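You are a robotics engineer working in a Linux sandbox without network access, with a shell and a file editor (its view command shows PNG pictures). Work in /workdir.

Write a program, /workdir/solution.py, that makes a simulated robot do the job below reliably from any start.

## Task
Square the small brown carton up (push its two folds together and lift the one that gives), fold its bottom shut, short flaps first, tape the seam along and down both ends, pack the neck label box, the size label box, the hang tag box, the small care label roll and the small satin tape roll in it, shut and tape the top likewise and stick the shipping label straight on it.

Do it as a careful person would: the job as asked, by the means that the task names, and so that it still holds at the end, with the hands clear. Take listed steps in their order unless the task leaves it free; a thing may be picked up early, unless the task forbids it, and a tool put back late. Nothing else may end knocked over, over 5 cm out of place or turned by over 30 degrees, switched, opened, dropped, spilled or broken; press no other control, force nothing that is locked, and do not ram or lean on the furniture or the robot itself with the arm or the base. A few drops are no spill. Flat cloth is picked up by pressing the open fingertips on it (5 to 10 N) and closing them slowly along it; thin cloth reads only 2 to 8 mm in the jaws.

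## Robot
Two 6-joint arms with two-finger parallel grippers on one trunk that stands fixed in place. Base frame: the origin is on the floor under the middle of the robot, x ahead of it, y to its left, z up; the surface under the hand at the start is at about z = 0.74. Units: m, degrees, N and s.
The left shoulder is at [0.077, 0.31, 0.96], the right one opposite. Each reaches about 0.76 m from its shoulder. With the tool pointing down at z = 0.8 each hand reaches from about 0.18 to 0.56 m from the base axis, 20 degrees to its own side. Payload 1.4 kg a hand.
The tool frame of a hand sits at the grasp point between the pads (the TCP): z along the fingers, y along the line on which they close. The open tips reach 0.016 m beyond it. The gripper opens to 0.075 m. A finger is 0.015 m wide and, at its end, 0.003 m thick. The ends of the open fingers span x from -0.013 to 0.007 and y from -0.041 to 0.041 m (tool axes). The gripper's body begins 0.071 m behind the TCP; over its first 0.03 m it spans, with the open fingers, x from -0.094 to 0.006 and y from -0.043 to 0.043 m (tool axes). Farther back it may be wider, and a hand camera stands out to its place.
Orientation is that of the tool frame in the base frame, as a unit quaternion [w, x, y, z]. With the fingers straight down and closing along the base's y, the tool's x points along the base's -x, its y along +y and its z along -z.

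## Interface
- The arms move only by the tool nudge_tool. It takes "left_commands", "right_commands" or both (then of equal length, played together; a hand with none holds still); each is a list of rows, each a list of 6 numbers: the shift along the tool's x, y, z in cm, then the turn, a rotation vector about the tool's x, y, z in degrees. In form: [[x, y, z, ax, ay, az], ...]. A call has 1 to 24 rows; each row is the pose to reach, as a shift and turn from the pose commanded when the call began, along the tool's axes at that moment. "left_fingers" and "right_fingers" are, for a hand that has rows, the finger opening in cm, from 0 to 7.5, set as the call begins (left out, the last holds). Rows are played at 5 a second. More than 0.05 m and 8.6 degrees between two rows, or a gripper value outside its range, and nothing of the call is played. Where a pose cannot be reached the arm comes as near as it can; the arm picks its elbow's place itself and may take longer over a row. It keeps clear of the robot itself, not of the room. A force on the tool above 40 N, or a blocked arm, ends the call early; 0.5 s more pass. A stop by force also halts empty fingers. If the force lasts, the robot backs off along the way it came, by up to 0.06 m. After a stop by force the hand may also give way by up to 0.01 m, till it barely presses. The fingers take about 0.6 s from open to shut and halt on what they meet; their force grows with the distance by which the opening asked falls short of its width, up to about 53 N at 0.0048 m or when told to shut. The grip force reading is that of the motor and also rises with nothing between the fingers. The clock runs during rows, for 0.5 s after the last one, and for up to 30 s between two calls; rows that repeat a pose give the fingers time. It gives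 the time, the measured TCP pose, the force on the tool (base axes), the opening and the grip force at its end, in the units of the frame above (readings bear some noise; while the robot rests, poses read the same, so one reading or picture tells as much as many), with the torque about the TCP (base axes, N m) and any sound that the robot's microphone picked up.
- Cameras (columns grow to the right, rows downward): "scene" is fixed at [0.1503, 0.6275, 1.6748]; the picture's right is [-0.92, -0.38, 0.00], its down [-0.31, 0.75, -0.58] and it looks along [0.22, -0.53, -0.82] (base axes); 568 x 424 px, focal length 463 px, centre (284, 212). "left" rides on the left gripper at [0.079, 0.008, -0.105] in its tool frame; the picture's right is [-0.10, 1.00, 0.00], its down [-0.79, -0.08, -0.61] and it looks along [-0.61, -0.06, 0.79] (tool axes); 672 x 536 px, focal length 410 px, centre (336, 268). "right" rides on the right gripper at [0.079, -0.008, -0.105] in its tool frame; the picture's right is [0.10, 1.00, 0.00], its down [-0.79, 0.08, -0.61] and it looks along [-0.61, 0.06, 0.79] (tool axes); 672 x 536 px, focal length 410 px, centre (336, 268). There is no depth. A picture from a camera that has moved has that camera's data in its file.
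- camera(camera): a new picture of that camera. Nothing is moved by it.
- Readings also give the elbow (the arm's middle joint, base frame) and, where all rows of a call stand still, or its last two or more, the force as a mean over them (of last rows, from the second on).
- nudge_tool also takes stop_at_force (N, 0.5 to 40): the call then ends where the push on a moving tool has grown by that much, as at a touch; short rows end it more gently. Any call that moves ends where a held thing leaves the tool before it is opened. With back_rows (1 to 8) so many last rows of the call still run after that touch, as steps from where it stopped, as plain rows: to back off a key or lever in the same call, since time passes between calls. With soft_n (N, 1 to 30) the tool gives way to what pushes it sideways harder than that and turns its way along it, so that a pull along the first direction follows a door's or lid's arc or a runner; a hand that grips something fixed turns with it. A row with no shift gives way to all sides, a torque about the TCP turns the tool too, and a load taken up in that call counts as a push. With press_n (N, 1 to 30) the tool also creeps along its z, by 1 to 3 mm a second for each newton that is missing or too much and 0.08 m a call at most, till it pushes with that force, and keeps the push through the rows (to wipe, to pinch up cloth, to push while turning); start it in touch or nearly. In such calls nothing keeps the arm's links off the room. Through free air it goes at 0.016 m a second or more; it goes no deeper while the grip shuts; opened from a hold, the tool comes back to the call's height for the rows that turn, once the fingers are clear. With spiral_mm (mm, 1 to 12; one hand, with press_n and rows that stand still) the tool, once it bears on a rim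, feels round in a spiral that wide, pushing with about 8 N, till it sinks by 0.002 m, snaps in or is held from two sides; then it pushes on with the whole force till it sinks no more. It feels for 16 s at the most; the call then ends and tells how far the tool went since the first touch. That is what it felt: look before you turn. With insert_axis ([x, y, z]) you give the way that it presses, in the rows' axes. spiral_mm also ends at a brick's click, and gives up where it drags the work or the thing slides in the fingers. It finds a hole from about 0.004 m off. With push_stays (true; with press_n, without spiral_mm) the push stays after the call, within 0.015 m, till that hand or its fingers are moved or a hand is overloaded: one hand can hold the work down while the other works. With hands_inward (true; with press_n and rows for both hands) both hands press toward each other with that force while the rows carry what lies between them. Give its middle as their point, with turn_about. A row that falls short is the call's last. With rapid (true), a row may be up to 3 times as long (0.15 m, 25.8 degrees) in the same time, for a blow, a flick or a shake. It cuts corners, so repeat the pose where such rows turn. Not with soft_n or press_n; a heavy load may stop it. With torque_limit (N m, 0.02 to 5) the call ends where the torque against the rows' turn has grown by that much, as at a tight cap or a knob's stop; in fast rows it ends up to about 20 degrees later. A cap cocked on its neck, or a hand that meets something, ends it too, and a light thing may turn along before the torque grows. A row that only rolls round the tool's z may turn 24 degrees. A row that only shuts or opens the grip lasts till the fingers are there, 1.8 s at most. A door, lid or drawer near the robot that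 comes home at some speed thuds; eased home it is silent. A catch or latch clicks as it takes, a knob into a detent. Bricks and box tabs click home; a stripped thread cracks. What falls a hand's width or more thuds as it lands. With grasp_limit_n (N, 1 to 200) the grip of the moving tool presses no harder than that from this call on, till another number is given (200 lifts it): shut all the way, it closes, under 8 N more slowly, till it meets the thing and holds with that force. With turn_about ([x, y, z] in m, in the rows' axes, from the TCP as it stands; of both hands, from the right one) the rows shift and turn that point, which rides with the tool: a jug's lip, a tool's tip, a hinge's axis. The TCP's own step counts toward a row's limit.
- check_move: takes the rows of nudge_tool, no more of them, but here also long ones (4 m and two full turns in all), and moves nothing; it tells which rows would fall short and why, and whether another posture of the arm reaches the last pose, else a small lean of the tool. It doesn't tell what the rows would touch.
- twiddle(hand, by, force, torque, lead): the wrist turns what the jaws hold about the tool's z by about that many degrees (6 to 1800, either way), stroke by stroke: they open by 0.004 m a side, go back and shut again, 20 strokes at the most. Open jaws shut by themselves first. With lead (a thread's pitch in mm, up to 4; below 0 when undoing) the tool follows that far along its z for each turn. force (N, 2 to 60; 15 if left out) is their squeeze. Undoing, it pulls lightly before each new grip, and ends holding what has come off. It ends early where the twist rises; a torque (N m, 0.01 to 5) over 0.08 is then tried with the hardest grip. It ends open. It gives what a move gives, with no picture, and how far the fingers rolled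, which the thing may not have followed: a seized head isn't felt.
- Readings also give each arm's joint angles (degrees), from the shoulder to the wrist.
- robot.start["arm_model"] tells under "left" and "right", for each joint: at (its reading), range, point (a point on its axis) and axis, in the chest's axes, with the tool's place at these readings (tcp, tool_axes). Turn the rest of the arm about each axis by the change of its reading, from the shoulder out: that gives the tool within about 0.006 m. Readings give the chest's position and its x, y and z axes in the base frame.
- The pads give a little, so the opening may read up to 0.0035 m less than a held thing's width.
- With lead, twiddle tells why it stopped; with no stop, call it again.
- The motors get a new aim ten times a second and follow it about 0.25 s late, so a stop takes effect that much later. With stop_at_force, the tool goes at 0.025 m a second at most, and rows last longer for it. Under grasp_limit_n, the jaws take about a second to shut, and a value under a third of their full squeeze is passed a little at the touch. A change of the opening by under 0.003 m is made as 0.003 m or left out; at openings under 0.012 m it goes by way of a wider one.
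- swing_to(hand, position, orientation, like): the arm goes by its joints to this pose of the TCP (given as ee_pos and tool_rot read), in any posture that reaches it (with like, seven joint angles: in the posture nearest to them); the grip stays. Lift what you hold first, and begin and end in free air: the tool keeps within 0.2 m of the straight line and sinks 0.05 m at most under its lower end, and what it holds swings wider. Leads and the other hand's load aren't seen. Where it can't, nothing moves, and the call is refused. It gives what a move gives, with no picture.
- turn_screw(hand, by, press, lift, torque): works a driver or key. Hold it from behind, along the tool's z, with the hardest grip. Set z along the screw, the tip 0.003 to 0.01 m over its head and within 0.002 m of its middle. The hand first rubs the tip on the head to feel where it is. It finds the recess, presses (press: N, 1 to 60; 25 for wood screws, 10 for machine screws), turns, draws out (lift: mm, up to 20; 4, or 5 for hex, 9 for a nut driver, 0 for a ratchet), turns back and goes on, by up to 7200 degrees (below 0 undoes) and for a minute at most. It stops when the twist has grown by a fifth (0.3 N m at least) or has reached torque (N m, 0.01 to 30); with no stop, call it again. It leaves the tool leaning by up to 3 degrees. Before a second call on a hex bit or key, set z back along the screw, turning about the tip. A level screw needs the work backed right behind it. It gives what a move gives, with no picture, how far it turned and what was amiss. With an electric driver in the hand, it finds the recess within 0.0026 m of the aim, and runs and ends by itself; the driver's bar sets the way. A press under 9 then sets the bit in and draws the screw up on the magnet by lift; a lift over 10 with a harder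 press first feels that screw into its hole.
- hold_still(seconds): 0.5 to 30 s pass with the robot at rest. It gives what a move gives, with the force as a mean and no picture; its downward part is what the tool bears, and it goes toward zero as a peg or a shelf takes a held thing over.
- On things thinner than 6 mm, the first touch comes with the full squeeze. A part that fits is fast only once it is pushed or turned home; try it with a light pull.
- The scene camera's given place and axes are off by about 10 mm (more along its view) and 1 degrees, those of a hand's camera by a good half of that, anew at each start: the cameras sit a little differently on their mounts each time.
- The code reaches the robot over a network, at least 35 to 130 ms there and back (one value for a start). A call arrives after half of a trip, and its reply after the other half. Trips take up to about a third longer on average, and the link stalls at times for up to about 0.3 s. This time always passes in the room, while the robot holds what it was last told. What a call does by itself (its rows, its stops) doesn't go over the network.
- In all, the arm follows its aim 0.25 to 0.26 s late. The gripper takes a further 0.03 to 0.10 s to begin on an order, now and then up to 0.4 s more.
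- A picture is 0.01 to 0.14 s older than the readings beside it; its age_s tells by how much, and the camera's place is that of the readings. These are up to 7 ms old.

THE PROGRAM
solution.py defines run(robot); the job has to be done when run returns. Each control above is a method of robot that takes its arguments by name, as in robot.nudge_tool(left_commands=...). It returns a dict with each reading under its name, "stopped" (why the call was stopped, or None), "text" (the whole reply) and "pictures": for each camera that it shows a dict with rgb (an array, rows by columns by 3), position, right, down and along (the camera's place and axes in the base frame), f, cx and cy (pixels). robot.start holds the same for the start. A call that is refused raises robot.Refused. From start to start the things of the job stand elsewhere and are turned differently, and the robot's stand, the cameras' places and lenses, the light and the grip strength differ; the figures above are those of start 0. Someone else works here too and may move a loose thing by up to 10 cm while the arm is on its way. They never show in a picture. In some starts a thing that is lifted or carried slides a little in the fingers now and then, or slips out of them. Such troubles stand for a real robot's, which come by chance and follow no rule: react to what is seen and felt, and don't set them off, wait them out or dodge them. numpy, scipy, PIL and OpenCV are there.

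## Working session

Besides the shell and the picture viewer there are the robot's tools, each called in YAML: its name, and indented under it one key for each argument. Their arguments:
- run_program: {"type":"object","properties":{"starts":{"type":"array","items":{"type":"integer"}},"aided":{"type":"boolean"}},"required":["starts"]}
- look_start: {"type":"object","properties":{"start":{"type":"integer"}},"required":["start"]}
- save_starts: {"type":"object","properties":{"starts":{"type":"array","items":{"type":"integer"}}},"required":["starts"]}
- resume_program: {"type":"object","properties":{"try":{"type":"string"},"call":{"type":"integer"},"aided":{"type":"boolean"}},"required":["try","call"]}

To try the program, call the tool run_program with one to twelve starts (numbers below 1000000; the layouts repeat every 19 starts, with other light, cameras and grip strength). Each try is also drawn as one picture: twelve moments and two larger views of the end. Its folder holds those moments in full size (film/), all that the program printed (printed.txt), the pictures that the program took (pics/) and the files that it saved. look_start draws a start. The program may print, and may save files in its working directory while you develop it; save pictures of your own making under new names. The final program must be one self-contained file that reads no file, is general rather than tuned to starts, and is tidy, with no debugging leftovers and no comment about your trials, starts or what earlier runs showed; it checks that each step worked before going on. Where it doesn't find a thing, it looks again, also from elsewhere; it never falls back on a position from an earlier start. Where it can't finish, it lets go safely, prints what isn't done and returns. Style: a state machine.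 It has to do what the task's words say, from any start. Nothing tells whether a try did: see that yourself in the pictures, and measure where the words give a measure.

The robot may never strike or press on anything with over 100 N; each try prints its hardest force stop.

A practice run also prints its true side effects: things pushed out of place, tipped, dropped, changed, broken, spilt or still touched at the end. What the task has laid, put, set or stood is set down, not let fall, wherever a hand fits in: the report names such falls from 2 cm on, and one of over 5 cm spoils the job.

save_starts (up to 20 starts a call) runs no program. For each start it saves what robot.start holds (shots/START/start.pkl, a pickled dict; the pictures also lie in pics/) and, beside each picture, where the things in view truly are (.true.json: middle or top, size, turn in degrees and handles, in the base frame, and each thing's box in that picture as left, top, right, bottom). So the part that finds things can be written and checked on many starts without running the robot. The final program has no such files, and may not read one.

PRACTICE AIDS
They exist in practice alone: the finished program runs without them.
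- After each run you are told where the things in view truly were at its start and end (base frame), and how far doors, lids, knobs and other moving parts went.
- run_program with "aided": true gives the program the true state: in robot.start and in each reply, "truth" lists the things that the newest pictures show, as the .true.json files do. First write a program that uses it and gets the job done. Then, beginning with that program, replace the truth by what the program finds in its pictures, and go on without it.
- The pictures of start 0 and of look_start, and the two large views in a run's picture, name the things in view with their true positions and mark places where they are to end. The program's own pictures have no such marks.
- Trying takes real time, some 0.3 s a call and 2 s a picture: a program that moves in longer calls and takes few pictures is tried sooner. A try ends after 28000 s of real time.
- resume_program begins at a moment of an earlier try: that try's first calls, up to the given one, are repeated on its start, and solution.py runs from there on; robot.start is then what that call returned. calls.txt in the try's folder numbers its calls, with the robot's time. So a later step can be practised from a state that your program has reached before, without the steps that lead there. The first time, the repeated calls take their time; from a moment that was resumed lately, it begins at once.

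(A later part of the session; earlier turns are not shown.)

View /workdir/tmp/m.png

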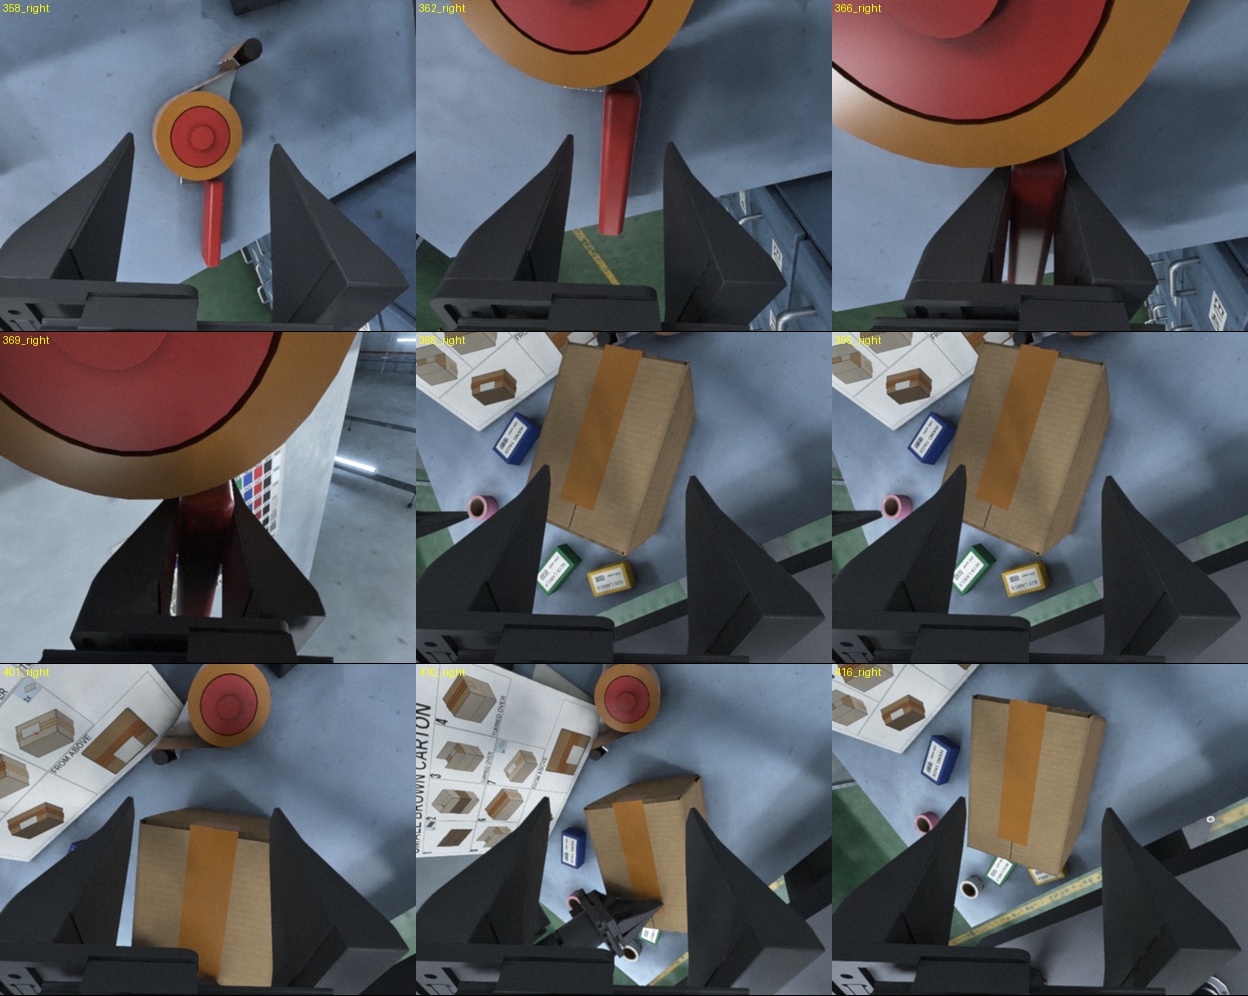

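```bash
cd /workdir; ls; wc -l src/*.py
```

```text
build
dev
old
pics
runs
shots
solution.py
src
start0
tmp
   178 src/a_geometry.py
   207 src/b_arm.py
   163 src/c_planning.py
   137 src/d_rig.py
   269 src/e_models.py
   167 src/f_vision.py
   247 src/g_fitting.py
   227 src/h_eyes.py
   308 src/i_handling.py
   274 src/j_layout.py
   623 src/k_job.py
  2800 total
```

```bash
cd /workdir; cat src/k_job.py
```

```text
# ------------------------------------------------------------------------------------------------ the job

def require(condition, trouble):
    if not condition:
        raise Setback(trouble)


def near(thing, other, distance, angle):
    return math.dist(thing.place[:2], other.place[:2]) < distance and abs(wrap(thing.yaw - other.yaw)) < angle


class Job:
    """The state machine. A state is a method that does one step and returns the next state."""
    SETBACKS, VISITS = 5, 30
    STEPS = ('carton squared up', 'bottom shut and taped', 'goods packed', 'top shut and taped', 'label stuck on',
             'tape gun put back')

    def __init__(self, robot):
        self.rig, self.scene = Rig(robot), Scene()
        self.eyes, self.layout = Eyes(self.rig, self.scene), None
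        self.arms = self.left, self.right = self.rig.arms
        self.state, self.done = self.survey, set()
        self.setbacks, self.visits = collections.Counter(), collections.Counter()
        self.unpacked, self.gun_home, self.taken = [good.name for good in GOODS], None, {}

    def run(self):
        while self.state:
            self.step()
        missing = [step for step in self.STEPS if step not in self.done]
        print('Not done: ' + '; '.join(missing) if missing else 'The job is done.')

    def step(self):
        name = self.state.__name__
        key = name, len(self.done), len(self.unpacked)
        self.visits[key] += 1
        try:
            require(self.visits[key] <= self.VISITS, 'no headway')
            self.state = self.state()
        except Setback as setback:
            print(f'{name}: {setback}')
            self.setbacks[key] += 1
            self.let_go()
            self.state = self.after_setback(name) if self.setbacks[key] <= self.SETBACKS else self.after_failure(name)

    def after_setback(self, name):
        """Most states look first and can simply be tried again; the others go by way of one that does."""
        detours = {self.review_tube: ('square_up', 'stand_up'), self.review_station: ('bring_to_station',),
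                   self.review_flaps: ('fold_short_flaps', 'fold_far_flap', 'fold_near_flap', 'hold_down', 'start_tape',
                                       'run_tape', 'check_tape'),
                   self.review_turn: ('turn_over', 'pack'), self.check_label: ('stick_label',)}
        return next((review for review, names in detours.items() if name in names), self.state)

    def after_failure(self, name):
        if name == 'withdraw':
            return None
        return self.return_gun if self.gun_home and name != 'return_gun' else self.withdraw

    @property
    def carton(self):
        return self.scene['carton']

    @property
    def station(self):
        return self.layout.bottom if self.carton.stance == 'inverted' else self.layout.top

    # Moves that several states use.

    def play(self, *motions, **options):
        self.rig.play(*motions, **options)

    def move(self, goals, grip=None, past=(), rest=0):
        self.rig.travel(goals, self.scene.boxes(*past), grip, rest=rest)

    def lift(self, *arms, height=0.04):
        """Takes the push off and draws the hands up, and back if they cannot go straight up."""
        def way_out(arm):
            T = arm.goal
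            ends = [shifted(raised(T, height * up), -T[:3, 2] * height * (1 - up)) for up in (1, 0.5, 0)]
            return next((end for end in ends if arm.room(end) > 2), ends[-1])

        self.play(*(arm.to(way_out(arm), push=[ZERO]) for arm in arms))

    def approach(self, arm, thing, hover, opening):
        """Hovers over a thing, and gives its place after a last look at it."""
        other = self.rig.other(arm)
        self.move({arm: hover} if other.push.any() else {arm: hover, other: other.rest}, opening, rest=2)
        glimpsed = self.eyes.glance(thing, arm)
        seen = glimpsed or self.eyes.look(thing, [arm])
        require(near(seen, thing, 0.03, 15), f'the {thing.name} is not where it was')
        if not glimpsed:
            self.move({arm: hover}, opening)
        return seen

    def grip(self, arm, thing, T, width):
        """Shuts the fingers gently on a thing, and then hard if it is the gun."""
        self.play(arm.to(raised(T, 0.025), T))
        self.play(arm.stay(5, grip=0.0), grasp_limit_n=15)
        if isinstance(thing, Gun):
            self.play(arm.stay(3, grip=0.0), grasp_limit_n=200)
        require(abs(arm.width - width) < 0.007, f'the fingers did not close on the {thing.name}')
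        self.taken[arm] = thing, T

    def take_up(self, arm, held, load=None):
        """Lifts what the hand has gripped and makes sure that it has come along."""
        width, arm.held, arm.load = arm.width, held, load
        self.play(arm.to(raised(arm.goal, 0.05)))
        require(abs(arm.width - width) < 0.007, 'the thing slipped out')

    def release(self, arm, opening):
        arm.load = None
        self.play(arm.stay(1))
        self.play(arm.stay(3, grip=min(opening, OPEN)), grasp_limit_n=200)
        arm.held = None
        self.taken.pop(arm, None)

    def put(self, arm, T, past=()):
        """Sets what the hand holds down on the table."""
        width = arm.width
        self.move({arm: raised(T, 0.05)}, past=past)
        require(abs(arm.width - width) < 0.007, 'the thing slipped out')
        self.play(arm.to(raised(T, 0.002), step=0.012))
        self.release(arm, width + 0.024)
        self.lift(arm, height=0.055)

    def put_back(self, arm):
        thing, T = self.taken[arm]
        self.put(arm, T, [thing])

    def let_go(self):
        """Puts back what the hands hold, notes where a thing that has slipped out fell, and draws the hands clear."""
        for arm in self.arms:
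            with contextlib.suppress(Setback):
                if arm in self.taken and arm.width > 0.01:
                    self.put_back(arm)
            if arm in self.taken:
                thing, T = self.taken.pop(arm)
                under = arm.actual @ inverse(T) @ thing.frame
                self.scene.note(thing.placed((*under[:2, 3], azimuth(under[:3, 0]))))
            arm.held = arm.load = None
        with contextlib.suppress(Setback):
            self.play(*(arm.stay(3, [ZERO], min(OPEN, arm.width + 0.015)) for arm in self.arms), grasp_limit_n=200)
        for arm in self.arms:
            with contextlib.suppress(Setback):
                for _ in range(4):
                    self.lift(arm)
                    if box_gaps(*arm.balls(arm.aim), self.scene.boxes() or FIXTURES).min() > 0.005:
                        break

    def pick(self, grasp):
        """Takes a good and gives the place that it had."""
        arm, good = grasp.arm, grasp.good
        hover = raised(grasp.pose(grasp.aligned(good)), HOVER)
        good = grasp.aligned(self.approach(arm, good, hover, grasp.opening))
        T = grasp.pose(good)
        self.grip(arm, good, T, good.size[1])
        self.take_up(arm, good.balls(T))
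        return good

    def relocate(self, grasp, place):
        good = self.pick(grasp)
        self.put(grasp.arm, grasp.pose(place), [good])
        if not self.eyes.glance(self.scene.note(place), grasp.arm):
            self.eyes.look(place, [grasp.arm])

    # The states.

    def survey(self):
        for arm in self.arms:
            self.rig.synchronise(arm, 0.005)
        self.eyes.survey()
        self.rig.table = self.scene['table']
        self.layout = Layout(self.rig, self.scene)
        return self.clear_space

    def clear_space(self):
        """Moves the goods out of the room that the carton and the hands need."""
        packing = replace(self.layout.spit, stance='upright')
        stowage = Stowage(self.layout, self.unpacked, packing, self.layout.keep_out(self.carton))
        for good in stowage.misplaced():
            if relocation := stowage.relocation(good):
                self.relocate(*relocation)
                return self.clear_space
            print(f'there is no better place for the {good.name} yet')
        return self.drag_blank

    def drag_blank(self):
        """Slides the flat carton to its station under the fingertips of both hands."""
        blank = self.eyes.look(self.carton, self.arms)
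        if near(blank, self.layout.blank, 0.018, 6):
            return self.square_up
        route = [blank, *self.layout.route(blank)]
        ways = {arm: self.layout.dragging(arm, route) for arm in self.arms}
        self.move({arm: raised(way[0], 0.04) for arm, way in ways.items()}, 0.0)
        self.play(*(arm.to(way[0]) for arm, way in ways.items()))
        self.play(*(arm.stay(2, -4 * EZ) for arm in self.arms))
        strides = {arm: np.diff(np.array(way)[:, :3, 3], axis=0) for arm, way in ways.items()}
        self.scene.note(route[-1])
        self.play(*(arm.along(way[1:], [2.8 * d / max(np.linalg.norm(d), 0.004) - 4 * EZ for d in strides[arm]])
                    for arm, way in ways.items()))
        self.lift(*self.arms)
        return self.drag_blank

    def square_up(self):
        """Pushes the two folds together and lifts the right one, well past square since the card springs back."""
        left, right = self.arms
        across = self.carton.toward(EY)
        tube = self.carton.placed(self.carton.place - 0.008 * across)
        guides = {left: fence_pose, right: arc_pose}
        beside = {left: shifted(fence_pose(tube, 2), 0.018 * across - 0.002 * EZ), right: arc_pose(tube, 2)}
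        self.move({arm: raised(T, 0.04) for arm, T in beside.items()}, 0.0)
        self.play(*(arm.to(T, step=0.012, grip=GAUGE * (arm is right)) for arm, T in beside.items()))
        self.play(*(arm.stay(3, -3 * EZ) for arm in self.arms))
        floor = {arm: np.clip(arm.lag[2], -0.004, 0.004) for arm in self.arms}

        def swing(start, end, share=1.0):
            walls = steps(start, end, 1.5 if max(start, end) < 15 else 3)
            self.play(*(arm.along([raised(guides[arm](tube, wall), floor[arm]) for wall in walls],
                                  [share * squeeze(arm, tube, wall) for wall in walls]) for arm in self.arms))

        def leave(start, end, share):
            swing(start, end, share)
            self.play(*(arm.to(shifted(arm.goal, 0.04 * EZ + 0.05 * arm.side * across), push=[ZERO])
                        for arm in self.arms))

        def slack():
            """How much nearer the hands are to each other than their aims, less what they bend under the push."""
            return (right.lag - left.lag) @ across - 0.0008 * right.push[:3] @ across

        self.scene.note(tube)
        self.play(left.to(raised(beside[left], floor[left] + 0.002), raised(fence_pose(tube, 2), floor[left]),
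                          step=0.005, push=[ZERO, -1.5 * across]),
                  right.to(raised(arc_pose(tube, tube.wall), floor[right]), step=0.005))
        self.play(left.stay(3, -5 * across), right.stay(3, 5 * across - 2 * EZ))
        require(slack() < 0.028, 'the fingers missed a fold')
        self.play(*(arm.stay(6, squeeze(arm, tube, tube.wall)) for arm in self.arms))
        seated, stages = slack(), np.maximum((0, 14, 40), tube.wall)
        for start, end in zip(stages, stages[1:]):
            swing(start, end)
            if not seated - 0.011 < slack() < 0.04:
                leave(end, tube.wall, 0.25)
                raise Setback('the fold did not give')
        self.scene.note(replace(tube, wall=SPRUNG))
        swing(stages[-1], OVERBEND)
        self.rig.wait(1)
        leave(OVERBEND, SPRUNG + 5, 0.0)
        return self.review_tube

    def review_tube(self):
        """Sees how far the tube has got: still flat, open, or standing."""
        lying = self.carton if self.carton.stance == 'lying' else replace(self.layout.blank, wall=SPRUNG)
        tube = self.eyes.look(self.carton, self.arms, [self.layout.stood, replace(lying, wall=8.0), lying], wall=12)
        if tube.stance != 'lying':
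            return self.bring_to_station
        if tube.wall > 38:
            return self.stand_up
        if tube.wall < AJAR:
            self.scene.note(replace(tube, wall=2.0))
            return self.drag_blank
        return self.square_up

    def stand_up(self):
        """Pinches the upper bottom flap and swings the tube up to stand on its top flaps."""
        right = self.right
        entry, swing = self.layout.righting(self.carton)
        self.move({self.left: self.left.rest, right: entry[0]}, 0.06)
        self.play(right.to(*entry[1:], step=0.02))
        self.play(right.along(padded(line(entry[-1], swing[0], 0.012), 6), grip=0.0))
        require(right.width > 0.001, 'the fingers missed the flap')
        self.scene.note(self.layout.stood)
        self.play(right.to(*swing[1:-1], step=0.018))
        self.play(right.to(swing[-1], step=0.01))
        self.play(right.stay(3, grip=0.04))
        self.play(right.to(shifted(swing[-1], EZ * 0.01 - swing[-1][:3, 2] * 0.04)))
        return self.review_tube

    def bring_to_station(self):
        """Carries the carton by its short flaps to where it is shut, and sets its corners square."""
        carton, station = self.carton, self.station
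        if near(carton, station, 0.02, 6) and abs(carton.wall - 90) < 6:
            self.done.add('carton squared up')
            return self.park_gun
        lift, pull = (0.012, 2 * EZ) if carton.stance == 'upright' else (0.006, ZERO)
        self.move({arm: pinch_pose(arm, carton, HOVER) for arm in self.arms}, 0.04)
        self.play(*(arm.to(pinch_pose(arm, carton)) for arm in self.arms))
        self.play(*(arm.stay(4, grip=0.0) for arm in self.arms))
        require(min(arm.width for arm in self.arms) > 0.001, 'the fingers missed a flap')
        self.play(*(arm.to(pinch_pose(arm, carton, lift), step=0.006, push=pull) for arm in self.arms))
        stops = [replace(station, wall=91.0)]
        if carton.wall < 80:
            stops.insert(0, sheared(self.layout.stood))
        for stop in stops:
            route = passing(self.carton, stop)
            self.scene.note(stop)
            self.play(*(arm.along([pinch_pose(arm, each, lift) for each in route]) for arm in self.arms))
            if stop is not stops[-1]:
                self.rig.wait(7)
        self.play(*(arm.to(pinch_pose(arm, self.carton), step=0.006, push=ZERO) for arm in self.arms))
        self.play(*(arm.stay(3, grip=0.04) for arm in self.arms))
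        self.lift(*self.arms, height=HOVER)
        return self.review_station

    def review_station(self):
        self.eyes.look(self.carton, self.arms, wall=6)
        return self.bring_to_station

    def swing_gun(self, place):
        """Turns the gun on the table by its handle."""
        right = self.right
        gun = self.eyes.look(self.scene['tape gun'], [right])
        if near(gun, place, 0.02, 8):
            self.gun_home = self.gun_home or gun
            return True
        gun = self.approach(right, gun, raised(gun.frame @ TURNING_GRIP, 0.06), 0.05)
        start, end = gun.frame @ TURNING_GRIP, place.frame @ TURNING_GRIP
< truncated lines 315-331 >
...    self.move({arm: raised(outside, 0.018)}, 0.0)
        self.play(arm.to(outside, T, step=0.009, push=[ZERO]))
        return angle

    def press(self, arm, fold, *angles):
        for start, end in zip(angles, angles[1:]):
            if end > start:
                self.play(fold.press(arm, self.carton, start, end))
                shortfall = arm.lag @ self.carton.toward(fold.normal(end))
                require(-0.035 < shortfall < 0.008, f'the {fold.flap} flap did not fold')

    def fold_short_flaps(self):
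        """Creases the right flap well past shut, then folds the left one and holds both down with one hand."""
        left, right = self.left, self.right
        self.move({left: left.rest})
        carton, past_shut = self.carton, 112 if self.carton.stance == 'inverted' else 105
        self.press(right, RIGHT_FOLD, self.begin_fold(right, RIGHT_FOLD), 60, past_shut)
        self.rig.wait(3)
        self.play(right.along([RIGHT_FOLD.pose(carton, angle) for angle in steps(past_shut, 40, 12)], [ZERO]))
        carton = self.eyes.look(replace(carton, right=64.0), [left], wall=3, right=8, far=5, near=3)
        require(carton.right > 50, 'the right flap sprang back')
        self.press(right, LEFT_FOLD, self.begin_fold(right, LEFT_FOLD), 60, 98)
        self.play(right.to(BRIDGE.pose(carton, 100), step=0.01, push=BRIDGE.push(carton, 100)))
        self.scene.note(replace(carton, right=92.0, left=92.0))
        return self.fold_far_flap

    def fold_far_flap(self):
        """Folds the far flap over the short ones; the right hand leaves them and pins it."""
        left, right, carton = self.left, self.right, self.carton
        start = self.begin_fold(left, FAR_FOLD)
        self.press(left, FAR_FOLD, start, max(start, 25), 50)
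        if right.push.any():
            T = raised(right.goal, 0.06)
            self.play(right.to(T, shifted(T, carton.toward((-0.02, -0.04, 0.05))), step=0.02, push=[ZERO]))
        self.press(left, FAR_FOLD, 50, 70, 93)
        self.scene.note(replace(carton, far=90.0, right=90.0, left=90.0))
        self.move({right: raised(pin_pose(carton), 0.025)}, 0.0)
        self.play(right.to(pin_pose(carton), step=0.008))
        self.play(right.stay(2, -8 * EZ))
        self.lift(left)
        return self.fold_near_flap

    def fold_near_flap(self):
        """Folds the near flap and keeps both shut with the left hand, across the seam."""
        left, right = self.left, self.right
        carton = self.eyes.look(self.carton, [left], far=8)
        require(carton.far > SHUT, 'the far flap sprang up')
        self.press(left, NEAR_FOLD, self.begin_fold(left, NEAR_FOLD), 46, 90)
        self.play(left.stay(3, -13 * EZ), right.to(raised(right.goal, 0.04), push=[ZERO]))
        carton = self.eyes.look(carton.shut(), [right], near=8, far=8)
        require(min(carton.near, carton.far) > SHUT, 'the long flaps sprang up')
        self.scene.note(carton.shut())
        return self.start_tape

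    def review_flaps(self):
        """Sees which flaps are still open after a setback."""
        carton = self.carton
        states = [replace(carton, near=near_angle, far=far_angle, right=short, left=short)
                  for near_angle, far_angle, short in ((0, 0, 0), (0, 0, 60), (0, 50, 85), (50, 50, 85), (90, 90, 90))]
        carton = self.eyes.look(carton, self.arms, states, near=12, far=12)
        if not self.layout.workable(carton):
            if max(carton.right, carton.left) < 25:
                return self.bring_to_station
            carton = self.slide(carton.placed(self.station.place))
        if min(carton.near, carton.far) > SHUT:
            self.scene.note(carton.shut())
            return self.hold_down
        return self.fold_far_flap if carton.far > 25 else self.fold_short_flaps

    def hold_down(self):
        """Lays the left hand across flaps that have stayed shut, as it lies after folding them."""
        T = NEAR_FOLD.pose(self.carton, 90)
        self.move({self.left: raised(T, 0.025)}, 0.0)
        self.play(self.left.to(T, step=0.008))
        self.play(self.left.stay(3, -13 * EZ))
        return self.start_tape

    def start_tape(self):
        """Takes the gun and gets the tape to catch on the right end; else lays the gun down to begin anew."""
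        right, carton = self.right, self.carton
        gun = self.eyes.look(self.scene['tape gun'], [right])
        gun = self.approach(right, gun, raised(gun.frame @ TAPING_GRIP, 0.06), 0.05)
        self.grip(right, gun, gun.frame @ TAPING_GRIP, HANDLE)
        gripped = self.rig.photograph(right)
        self.take_up(right, GUN_BALLS, GUN_LOAD)
        self.move({right: taping_pose(carton, *TAPE_START[0, :3])}, past=[gun])
        if gun_shift(gripped, self.rig.photograph(right)) > 28:
            print('the tape gun has slid in the fingers')
        elif any(self.catch_tape(attempt) for attempt in range(3)):
            return self.run_tape
        else:
            print('the tape has not caught')
        self.put_back(right)
        require(near(self.eyes.look(carton, [right]), carton, 0.012, 3), 'the carton has shifted')
        return self.start_tape

    def catch_tape(self, attempt):
        """Rolls a little on the right end, higher and harder each time; backs off unless the tape is then heard."""
        higher = vec(0, 0.005, 0, 0, 0) * attempt
        start, catch = TAPE_START + higher, TAPE_CATCH * (1, 1, 1, 1 + 0.15 * attempt, 1) + higher
        self.rig.sounds.clear()
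        self.roll([*start, catch[0]], 0.012)
        self.roll(catch, 0.003)
        if 'rip' not in self.rig.sounds:
            self.roll([catch[-1], *start[1::-1]], 0.012)
            return False
        return True

    def roll(self, way, step):
        self.play(rolling(self.right, self.carton, way, step))
        require(np.linalg.norm(self.right.lag) < 0.026, 'the tape gun has snagged')

    def run_tape(self):
        """Rolls the strip up the right end, along the seam and down the left end."""
        left, gun = self.left, self.scene['tape gun']
        for part in (TAPE_RISE[:3], TAPE_RISE[2:]):
            self.roll(part, 0.012)
        self.lift(left, height=0.02)
        anchor = self.layout.anchor(self.carton)
        self.move({left: raised(anchor, 0.02)}, 0.0, [gun])
        self.play(left.to(anchor, step=0.008))
        self.play(left.stay(2, ANCHOR_PUSH))
        for part in (TAPE_FALL[:4], TAPE_FALL[3:8], TAPE_FALL[7:]):
            self.roll(part, 0.007)
        unbroken = 'snap' not in self.rig.sounds
        for part in (TAPE_CUT[:2], TAPE_CUT[1:]):
            self.roll(part, 0.007)
        self.lift(left, height=0.02)
        self.move({left: left.rest}, past=[gun])
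        self.put_back(self.right)
        require(unbroken, 'the tape broke on the way')
        return self.check_tape

    def seam_taped(self, carton, arm):
        """Whether the half of the seam on the arm's side is taped; None if it cannot be seen."""
        ends = sorted((0, arm.side * LENGTH / 2))
        seam = lattice([block((-0.008, ends[0], LID), (0.008, ends[1], LID), carton.frame)], 0.008)
        return self.eyes.taped(seam, carton.toward(EX * 0.048), EZ, 0.08, arm)

    def end_taped(self, carton, arm):
        end = arm.side * (LENGTH / 2 + CARD)
        tail = lattice([block((-0.008, end, LID - 0.034), (0.008, end, LID - 0.014), carton.frame)], 0.005)
        return self.eyes.taped(tail, carton.toward(EX * 0.048), carton.toward(EY * arm.side), 0.04, arm)

    def check_tape(self):
        carton = self.eyes.look(self.carton, self.arms)
        for arm, taped in itertools.product(self.arms, (self.seam_taped, self.end_taped)):
            require(taped(carton, arm) is not False, f'tape is missing toward the {arm.name} end')
        self.done.add('bottom shut and taped' if carton.stance == 'inverted' else 'top shut and taped')
        return self.turn_over if carton.stance == 'inverted' else self.stick_label

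    def slide(self, station):
        """Slides and turns the shut carton between both hands."""
        carton = self.carton
        force = 2.5 if carton.stance == 'inverted' else 4.0
        route = passing(carton, station, turn=4.5)

        def squeeze(arm, each):
            return each.toward(unit(EX - EY)) * force * arm.side

        self.move({arm: cage_pose(arm, carton, 0.015, 0.04) for arm in self.arms}, 0.05)
        self.play(*(arm.to(cage_pose(arm, carton, 0.015), cage_pose(arm, carton), step=0.012) for arm in self.arms))
        self.play(*(arm.stay(2, squeeze(arm, carton)) for arm in self.arms))
        self.scene.note(station)
        self.play(*(arm.along([cage_pose(arm, each) for each in route], [squeeze(arm, each) for each in route])
                    for arm in self.arms))
        self.play(*(arm.to(cage_pose(arm, station, 0.015), cage_pose(arm, station, 0.015, 0.04), push=[ZERO])
                    for arm in self.arms))
        return self.eyes.look(station, self.arms)

    def turn_over(self):
        """Lifts the carton between both hands, rolls it half a turn and sets it on its taped bottom."""
        carton = self.carton
        if not near(carton, self.layout.spit, 0.02, 8):
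            self.slide(carton.placed(self.layout.spit.place))
            return self.turn_over

        def through(stages, **options):
            ways = {arm: [spit_pose(arm, carton, *stage) for stage in stages] for arm in self.arms}
            self.play(*(arm.along(way, **options) for arm, way in ways.items()))

        self.move({arm: spit_pose(arm, carton, SPIT_GRIP, 0, 0.02) for arm in self.arms}, 0.0)
        through([(SPIT_GRIP, 0, out) for out in steps(0.02, 0, 0.007)])
        self.play(*(arm.stay(3, carton.toward(-13 * EY * arm.side)) for arm in self.arms))
        through([(height, 0) for height in steps(SPIT_GRIP, SPIT_CLEAR, 0.012)])
        self.scene.note(carton.turned_over())
        through([(SPIT_CLEAR, roll) for roll in steps(0, SPIT_ROLL, 6.9)])
        through([(height, SPIT_ROLL) for height in steps(SPIT_CLEAR, SPIT_DOWN, 0.01)])
        through([(SPIT_DOWN + 0.005, SPIT_ROLL - 5, out) for out in steps(0, 0.025, 0.01)], push=[ZERO])
        return self.review_turn

    def review_turn(self):
        """Sees where the carton stands, and by the tape on its top whether it is still bottom up."""
        carton = self.eyes.look(self.carton, self.arms)
        if len(self.unpacked) == len(GOODS):
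            upright = carton.stance == 'upright'
            inverted = carton.turned_over() if upright else carton
            if all(self.seam_taped(inverted, arm) is upright for arm in self.arms):
                self.scene.note(carton.turned_over())
        return self.pack if self.carton.stance == 'upright' else self.turn_over

    def pack(self):
        """Packs the next good; one that stands awkwardly is first put down somewhere handier."""
        if not self.unpacked:
            self.done.add('goods packed')
            return self.bring_to_station
        left, carton, good = self.left, self.carton, self.scene[self.unpacked[0]]
        stowage = Stowage(self.layout, self.unpacked, carton)
        grade, grasp = stowage.fetching(good, self.scene.boxes(good))
        if grade != stowage.DIRECT:
            relocation = stowage.relocation(good)
            require(relocation, f'the {good.name} is out of reach')
            self.relocate(*relocation)
            return self.pack
        good = self.pick(grasp)
        berthed = BERTHS[good.name].holding(good, carton)
        T, opening = grasp.pose(berthed), good.size[1] + 0.012
        way = threaded(left, shifted(T, carton.toward((0, 0.006, 0.006))), opening, left.held, carton)
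        self.move({left: way[-1]}, past=[good])
        require(abs(left.width - good.size[1]) < 0.007, 'the thing slipped out')
        self.play(left.along(way[::-1] + [raised(T, 0.003), T]))
        require(np.linalg.norm(left.lag) < 0.02, f'the {good.name} did not go in')
        require(abs(left.width - good.size[1]) < 0.007, 'the thing slipped out')
        self.release(left, opening)
        del self.scene[self.unpacked.pop(0)]
        self.play(left.along(way))
        return self.review_turn

    def stick_label(self):
        """Peels the label off its feeder, lays its free end on the far flap, lets go and presses it down."""
        left, right, carton = self.left, self.right, self.carton
        station, hold = self.layout.labelling(carton)
        if station is not carton:
            self.slide(station)
            return self.stick_label
        self.move({left: left.rest})
        label = self.eyes.look(self.scene['shipping label'], [right])
        (before, pinch, *way_off), (above, laid, *way_out) = hold.peeling(label), hold.laying(carton)
        self.move({right: before}, 0.03)
        for back in (0.0, 0.004, 0.008):
            self.play(right.to(shifted(pinch, label.toward(-EX * back)), step=0.01))
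            self.play(right.stay(4, grip=0.0))
            if right.width < 0.0015:
                break
            self.play(right.stay(3, grip=0.03))
        else:
            self.play(right.to(before, step=0.01))
            raise Setback('the fingers shut on the feeder')
        self.play(right.to(*way_off, step=0.01))
        right.held = hold.balls()
        self.move({right: above, left: raised(dab_pose(carton, 0.06), 0.06)}, 0.0, [label])
        self.play(right.to(laid, step=0.01))
        self.dab(0.035)
        self.release(right, 0.015)
        self.play(right.to(*way_out, step=0.01))
        self.scene.note(stuck_label(carton))
        self.move({right: right.rest})
        for along, across in ((0, 0), (-0.036, 0.018), (-0.036, -0.018), (0.036, -0.018), (0.036, 0.018)):
            self.dab(along, across)
        self.lift(left)
        return self.check_label

    def dab(self, along, across=0.0):
        T = dab_pose(self.carton, along, across)
        self.play(self.left.to(raised(self.left.goal, 0.012), raised(T, 0.012), T, push=[ZERO]))
        self.play(self.left.stay(2, -5 * EZ))

    def check_label(self):
        """The label is on the carton, or else still on its feeder."""
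        meant = self.scene.note(stuck_label(self.eyes.look(self.carton, [self.left])))
        label = self.eyes.sight(meant, [self.left])
        if not label:
            label = self.eyes.sight(Label(*self.scene['label feeder'].place), [self.right])
            require(label, 'the label is neither on the carton nor on its feeder')
            return self.stick_label
        if near(label, meant, 0.03, 10):
            self.done.add('label stuck on')
        else:
            print('the label has stuck askew')
        return self.return_gun

    def return_gun(self):
        if not self.swing_gun(self.gun_home):
            return self.return_gun
        self.done.add('tape gun put back')
        return self.withdraw

    def withdraw(self):
        self.move({arm: arm.rest for arm in self.arms})


def run(robot):
    Job(robot).run()
```

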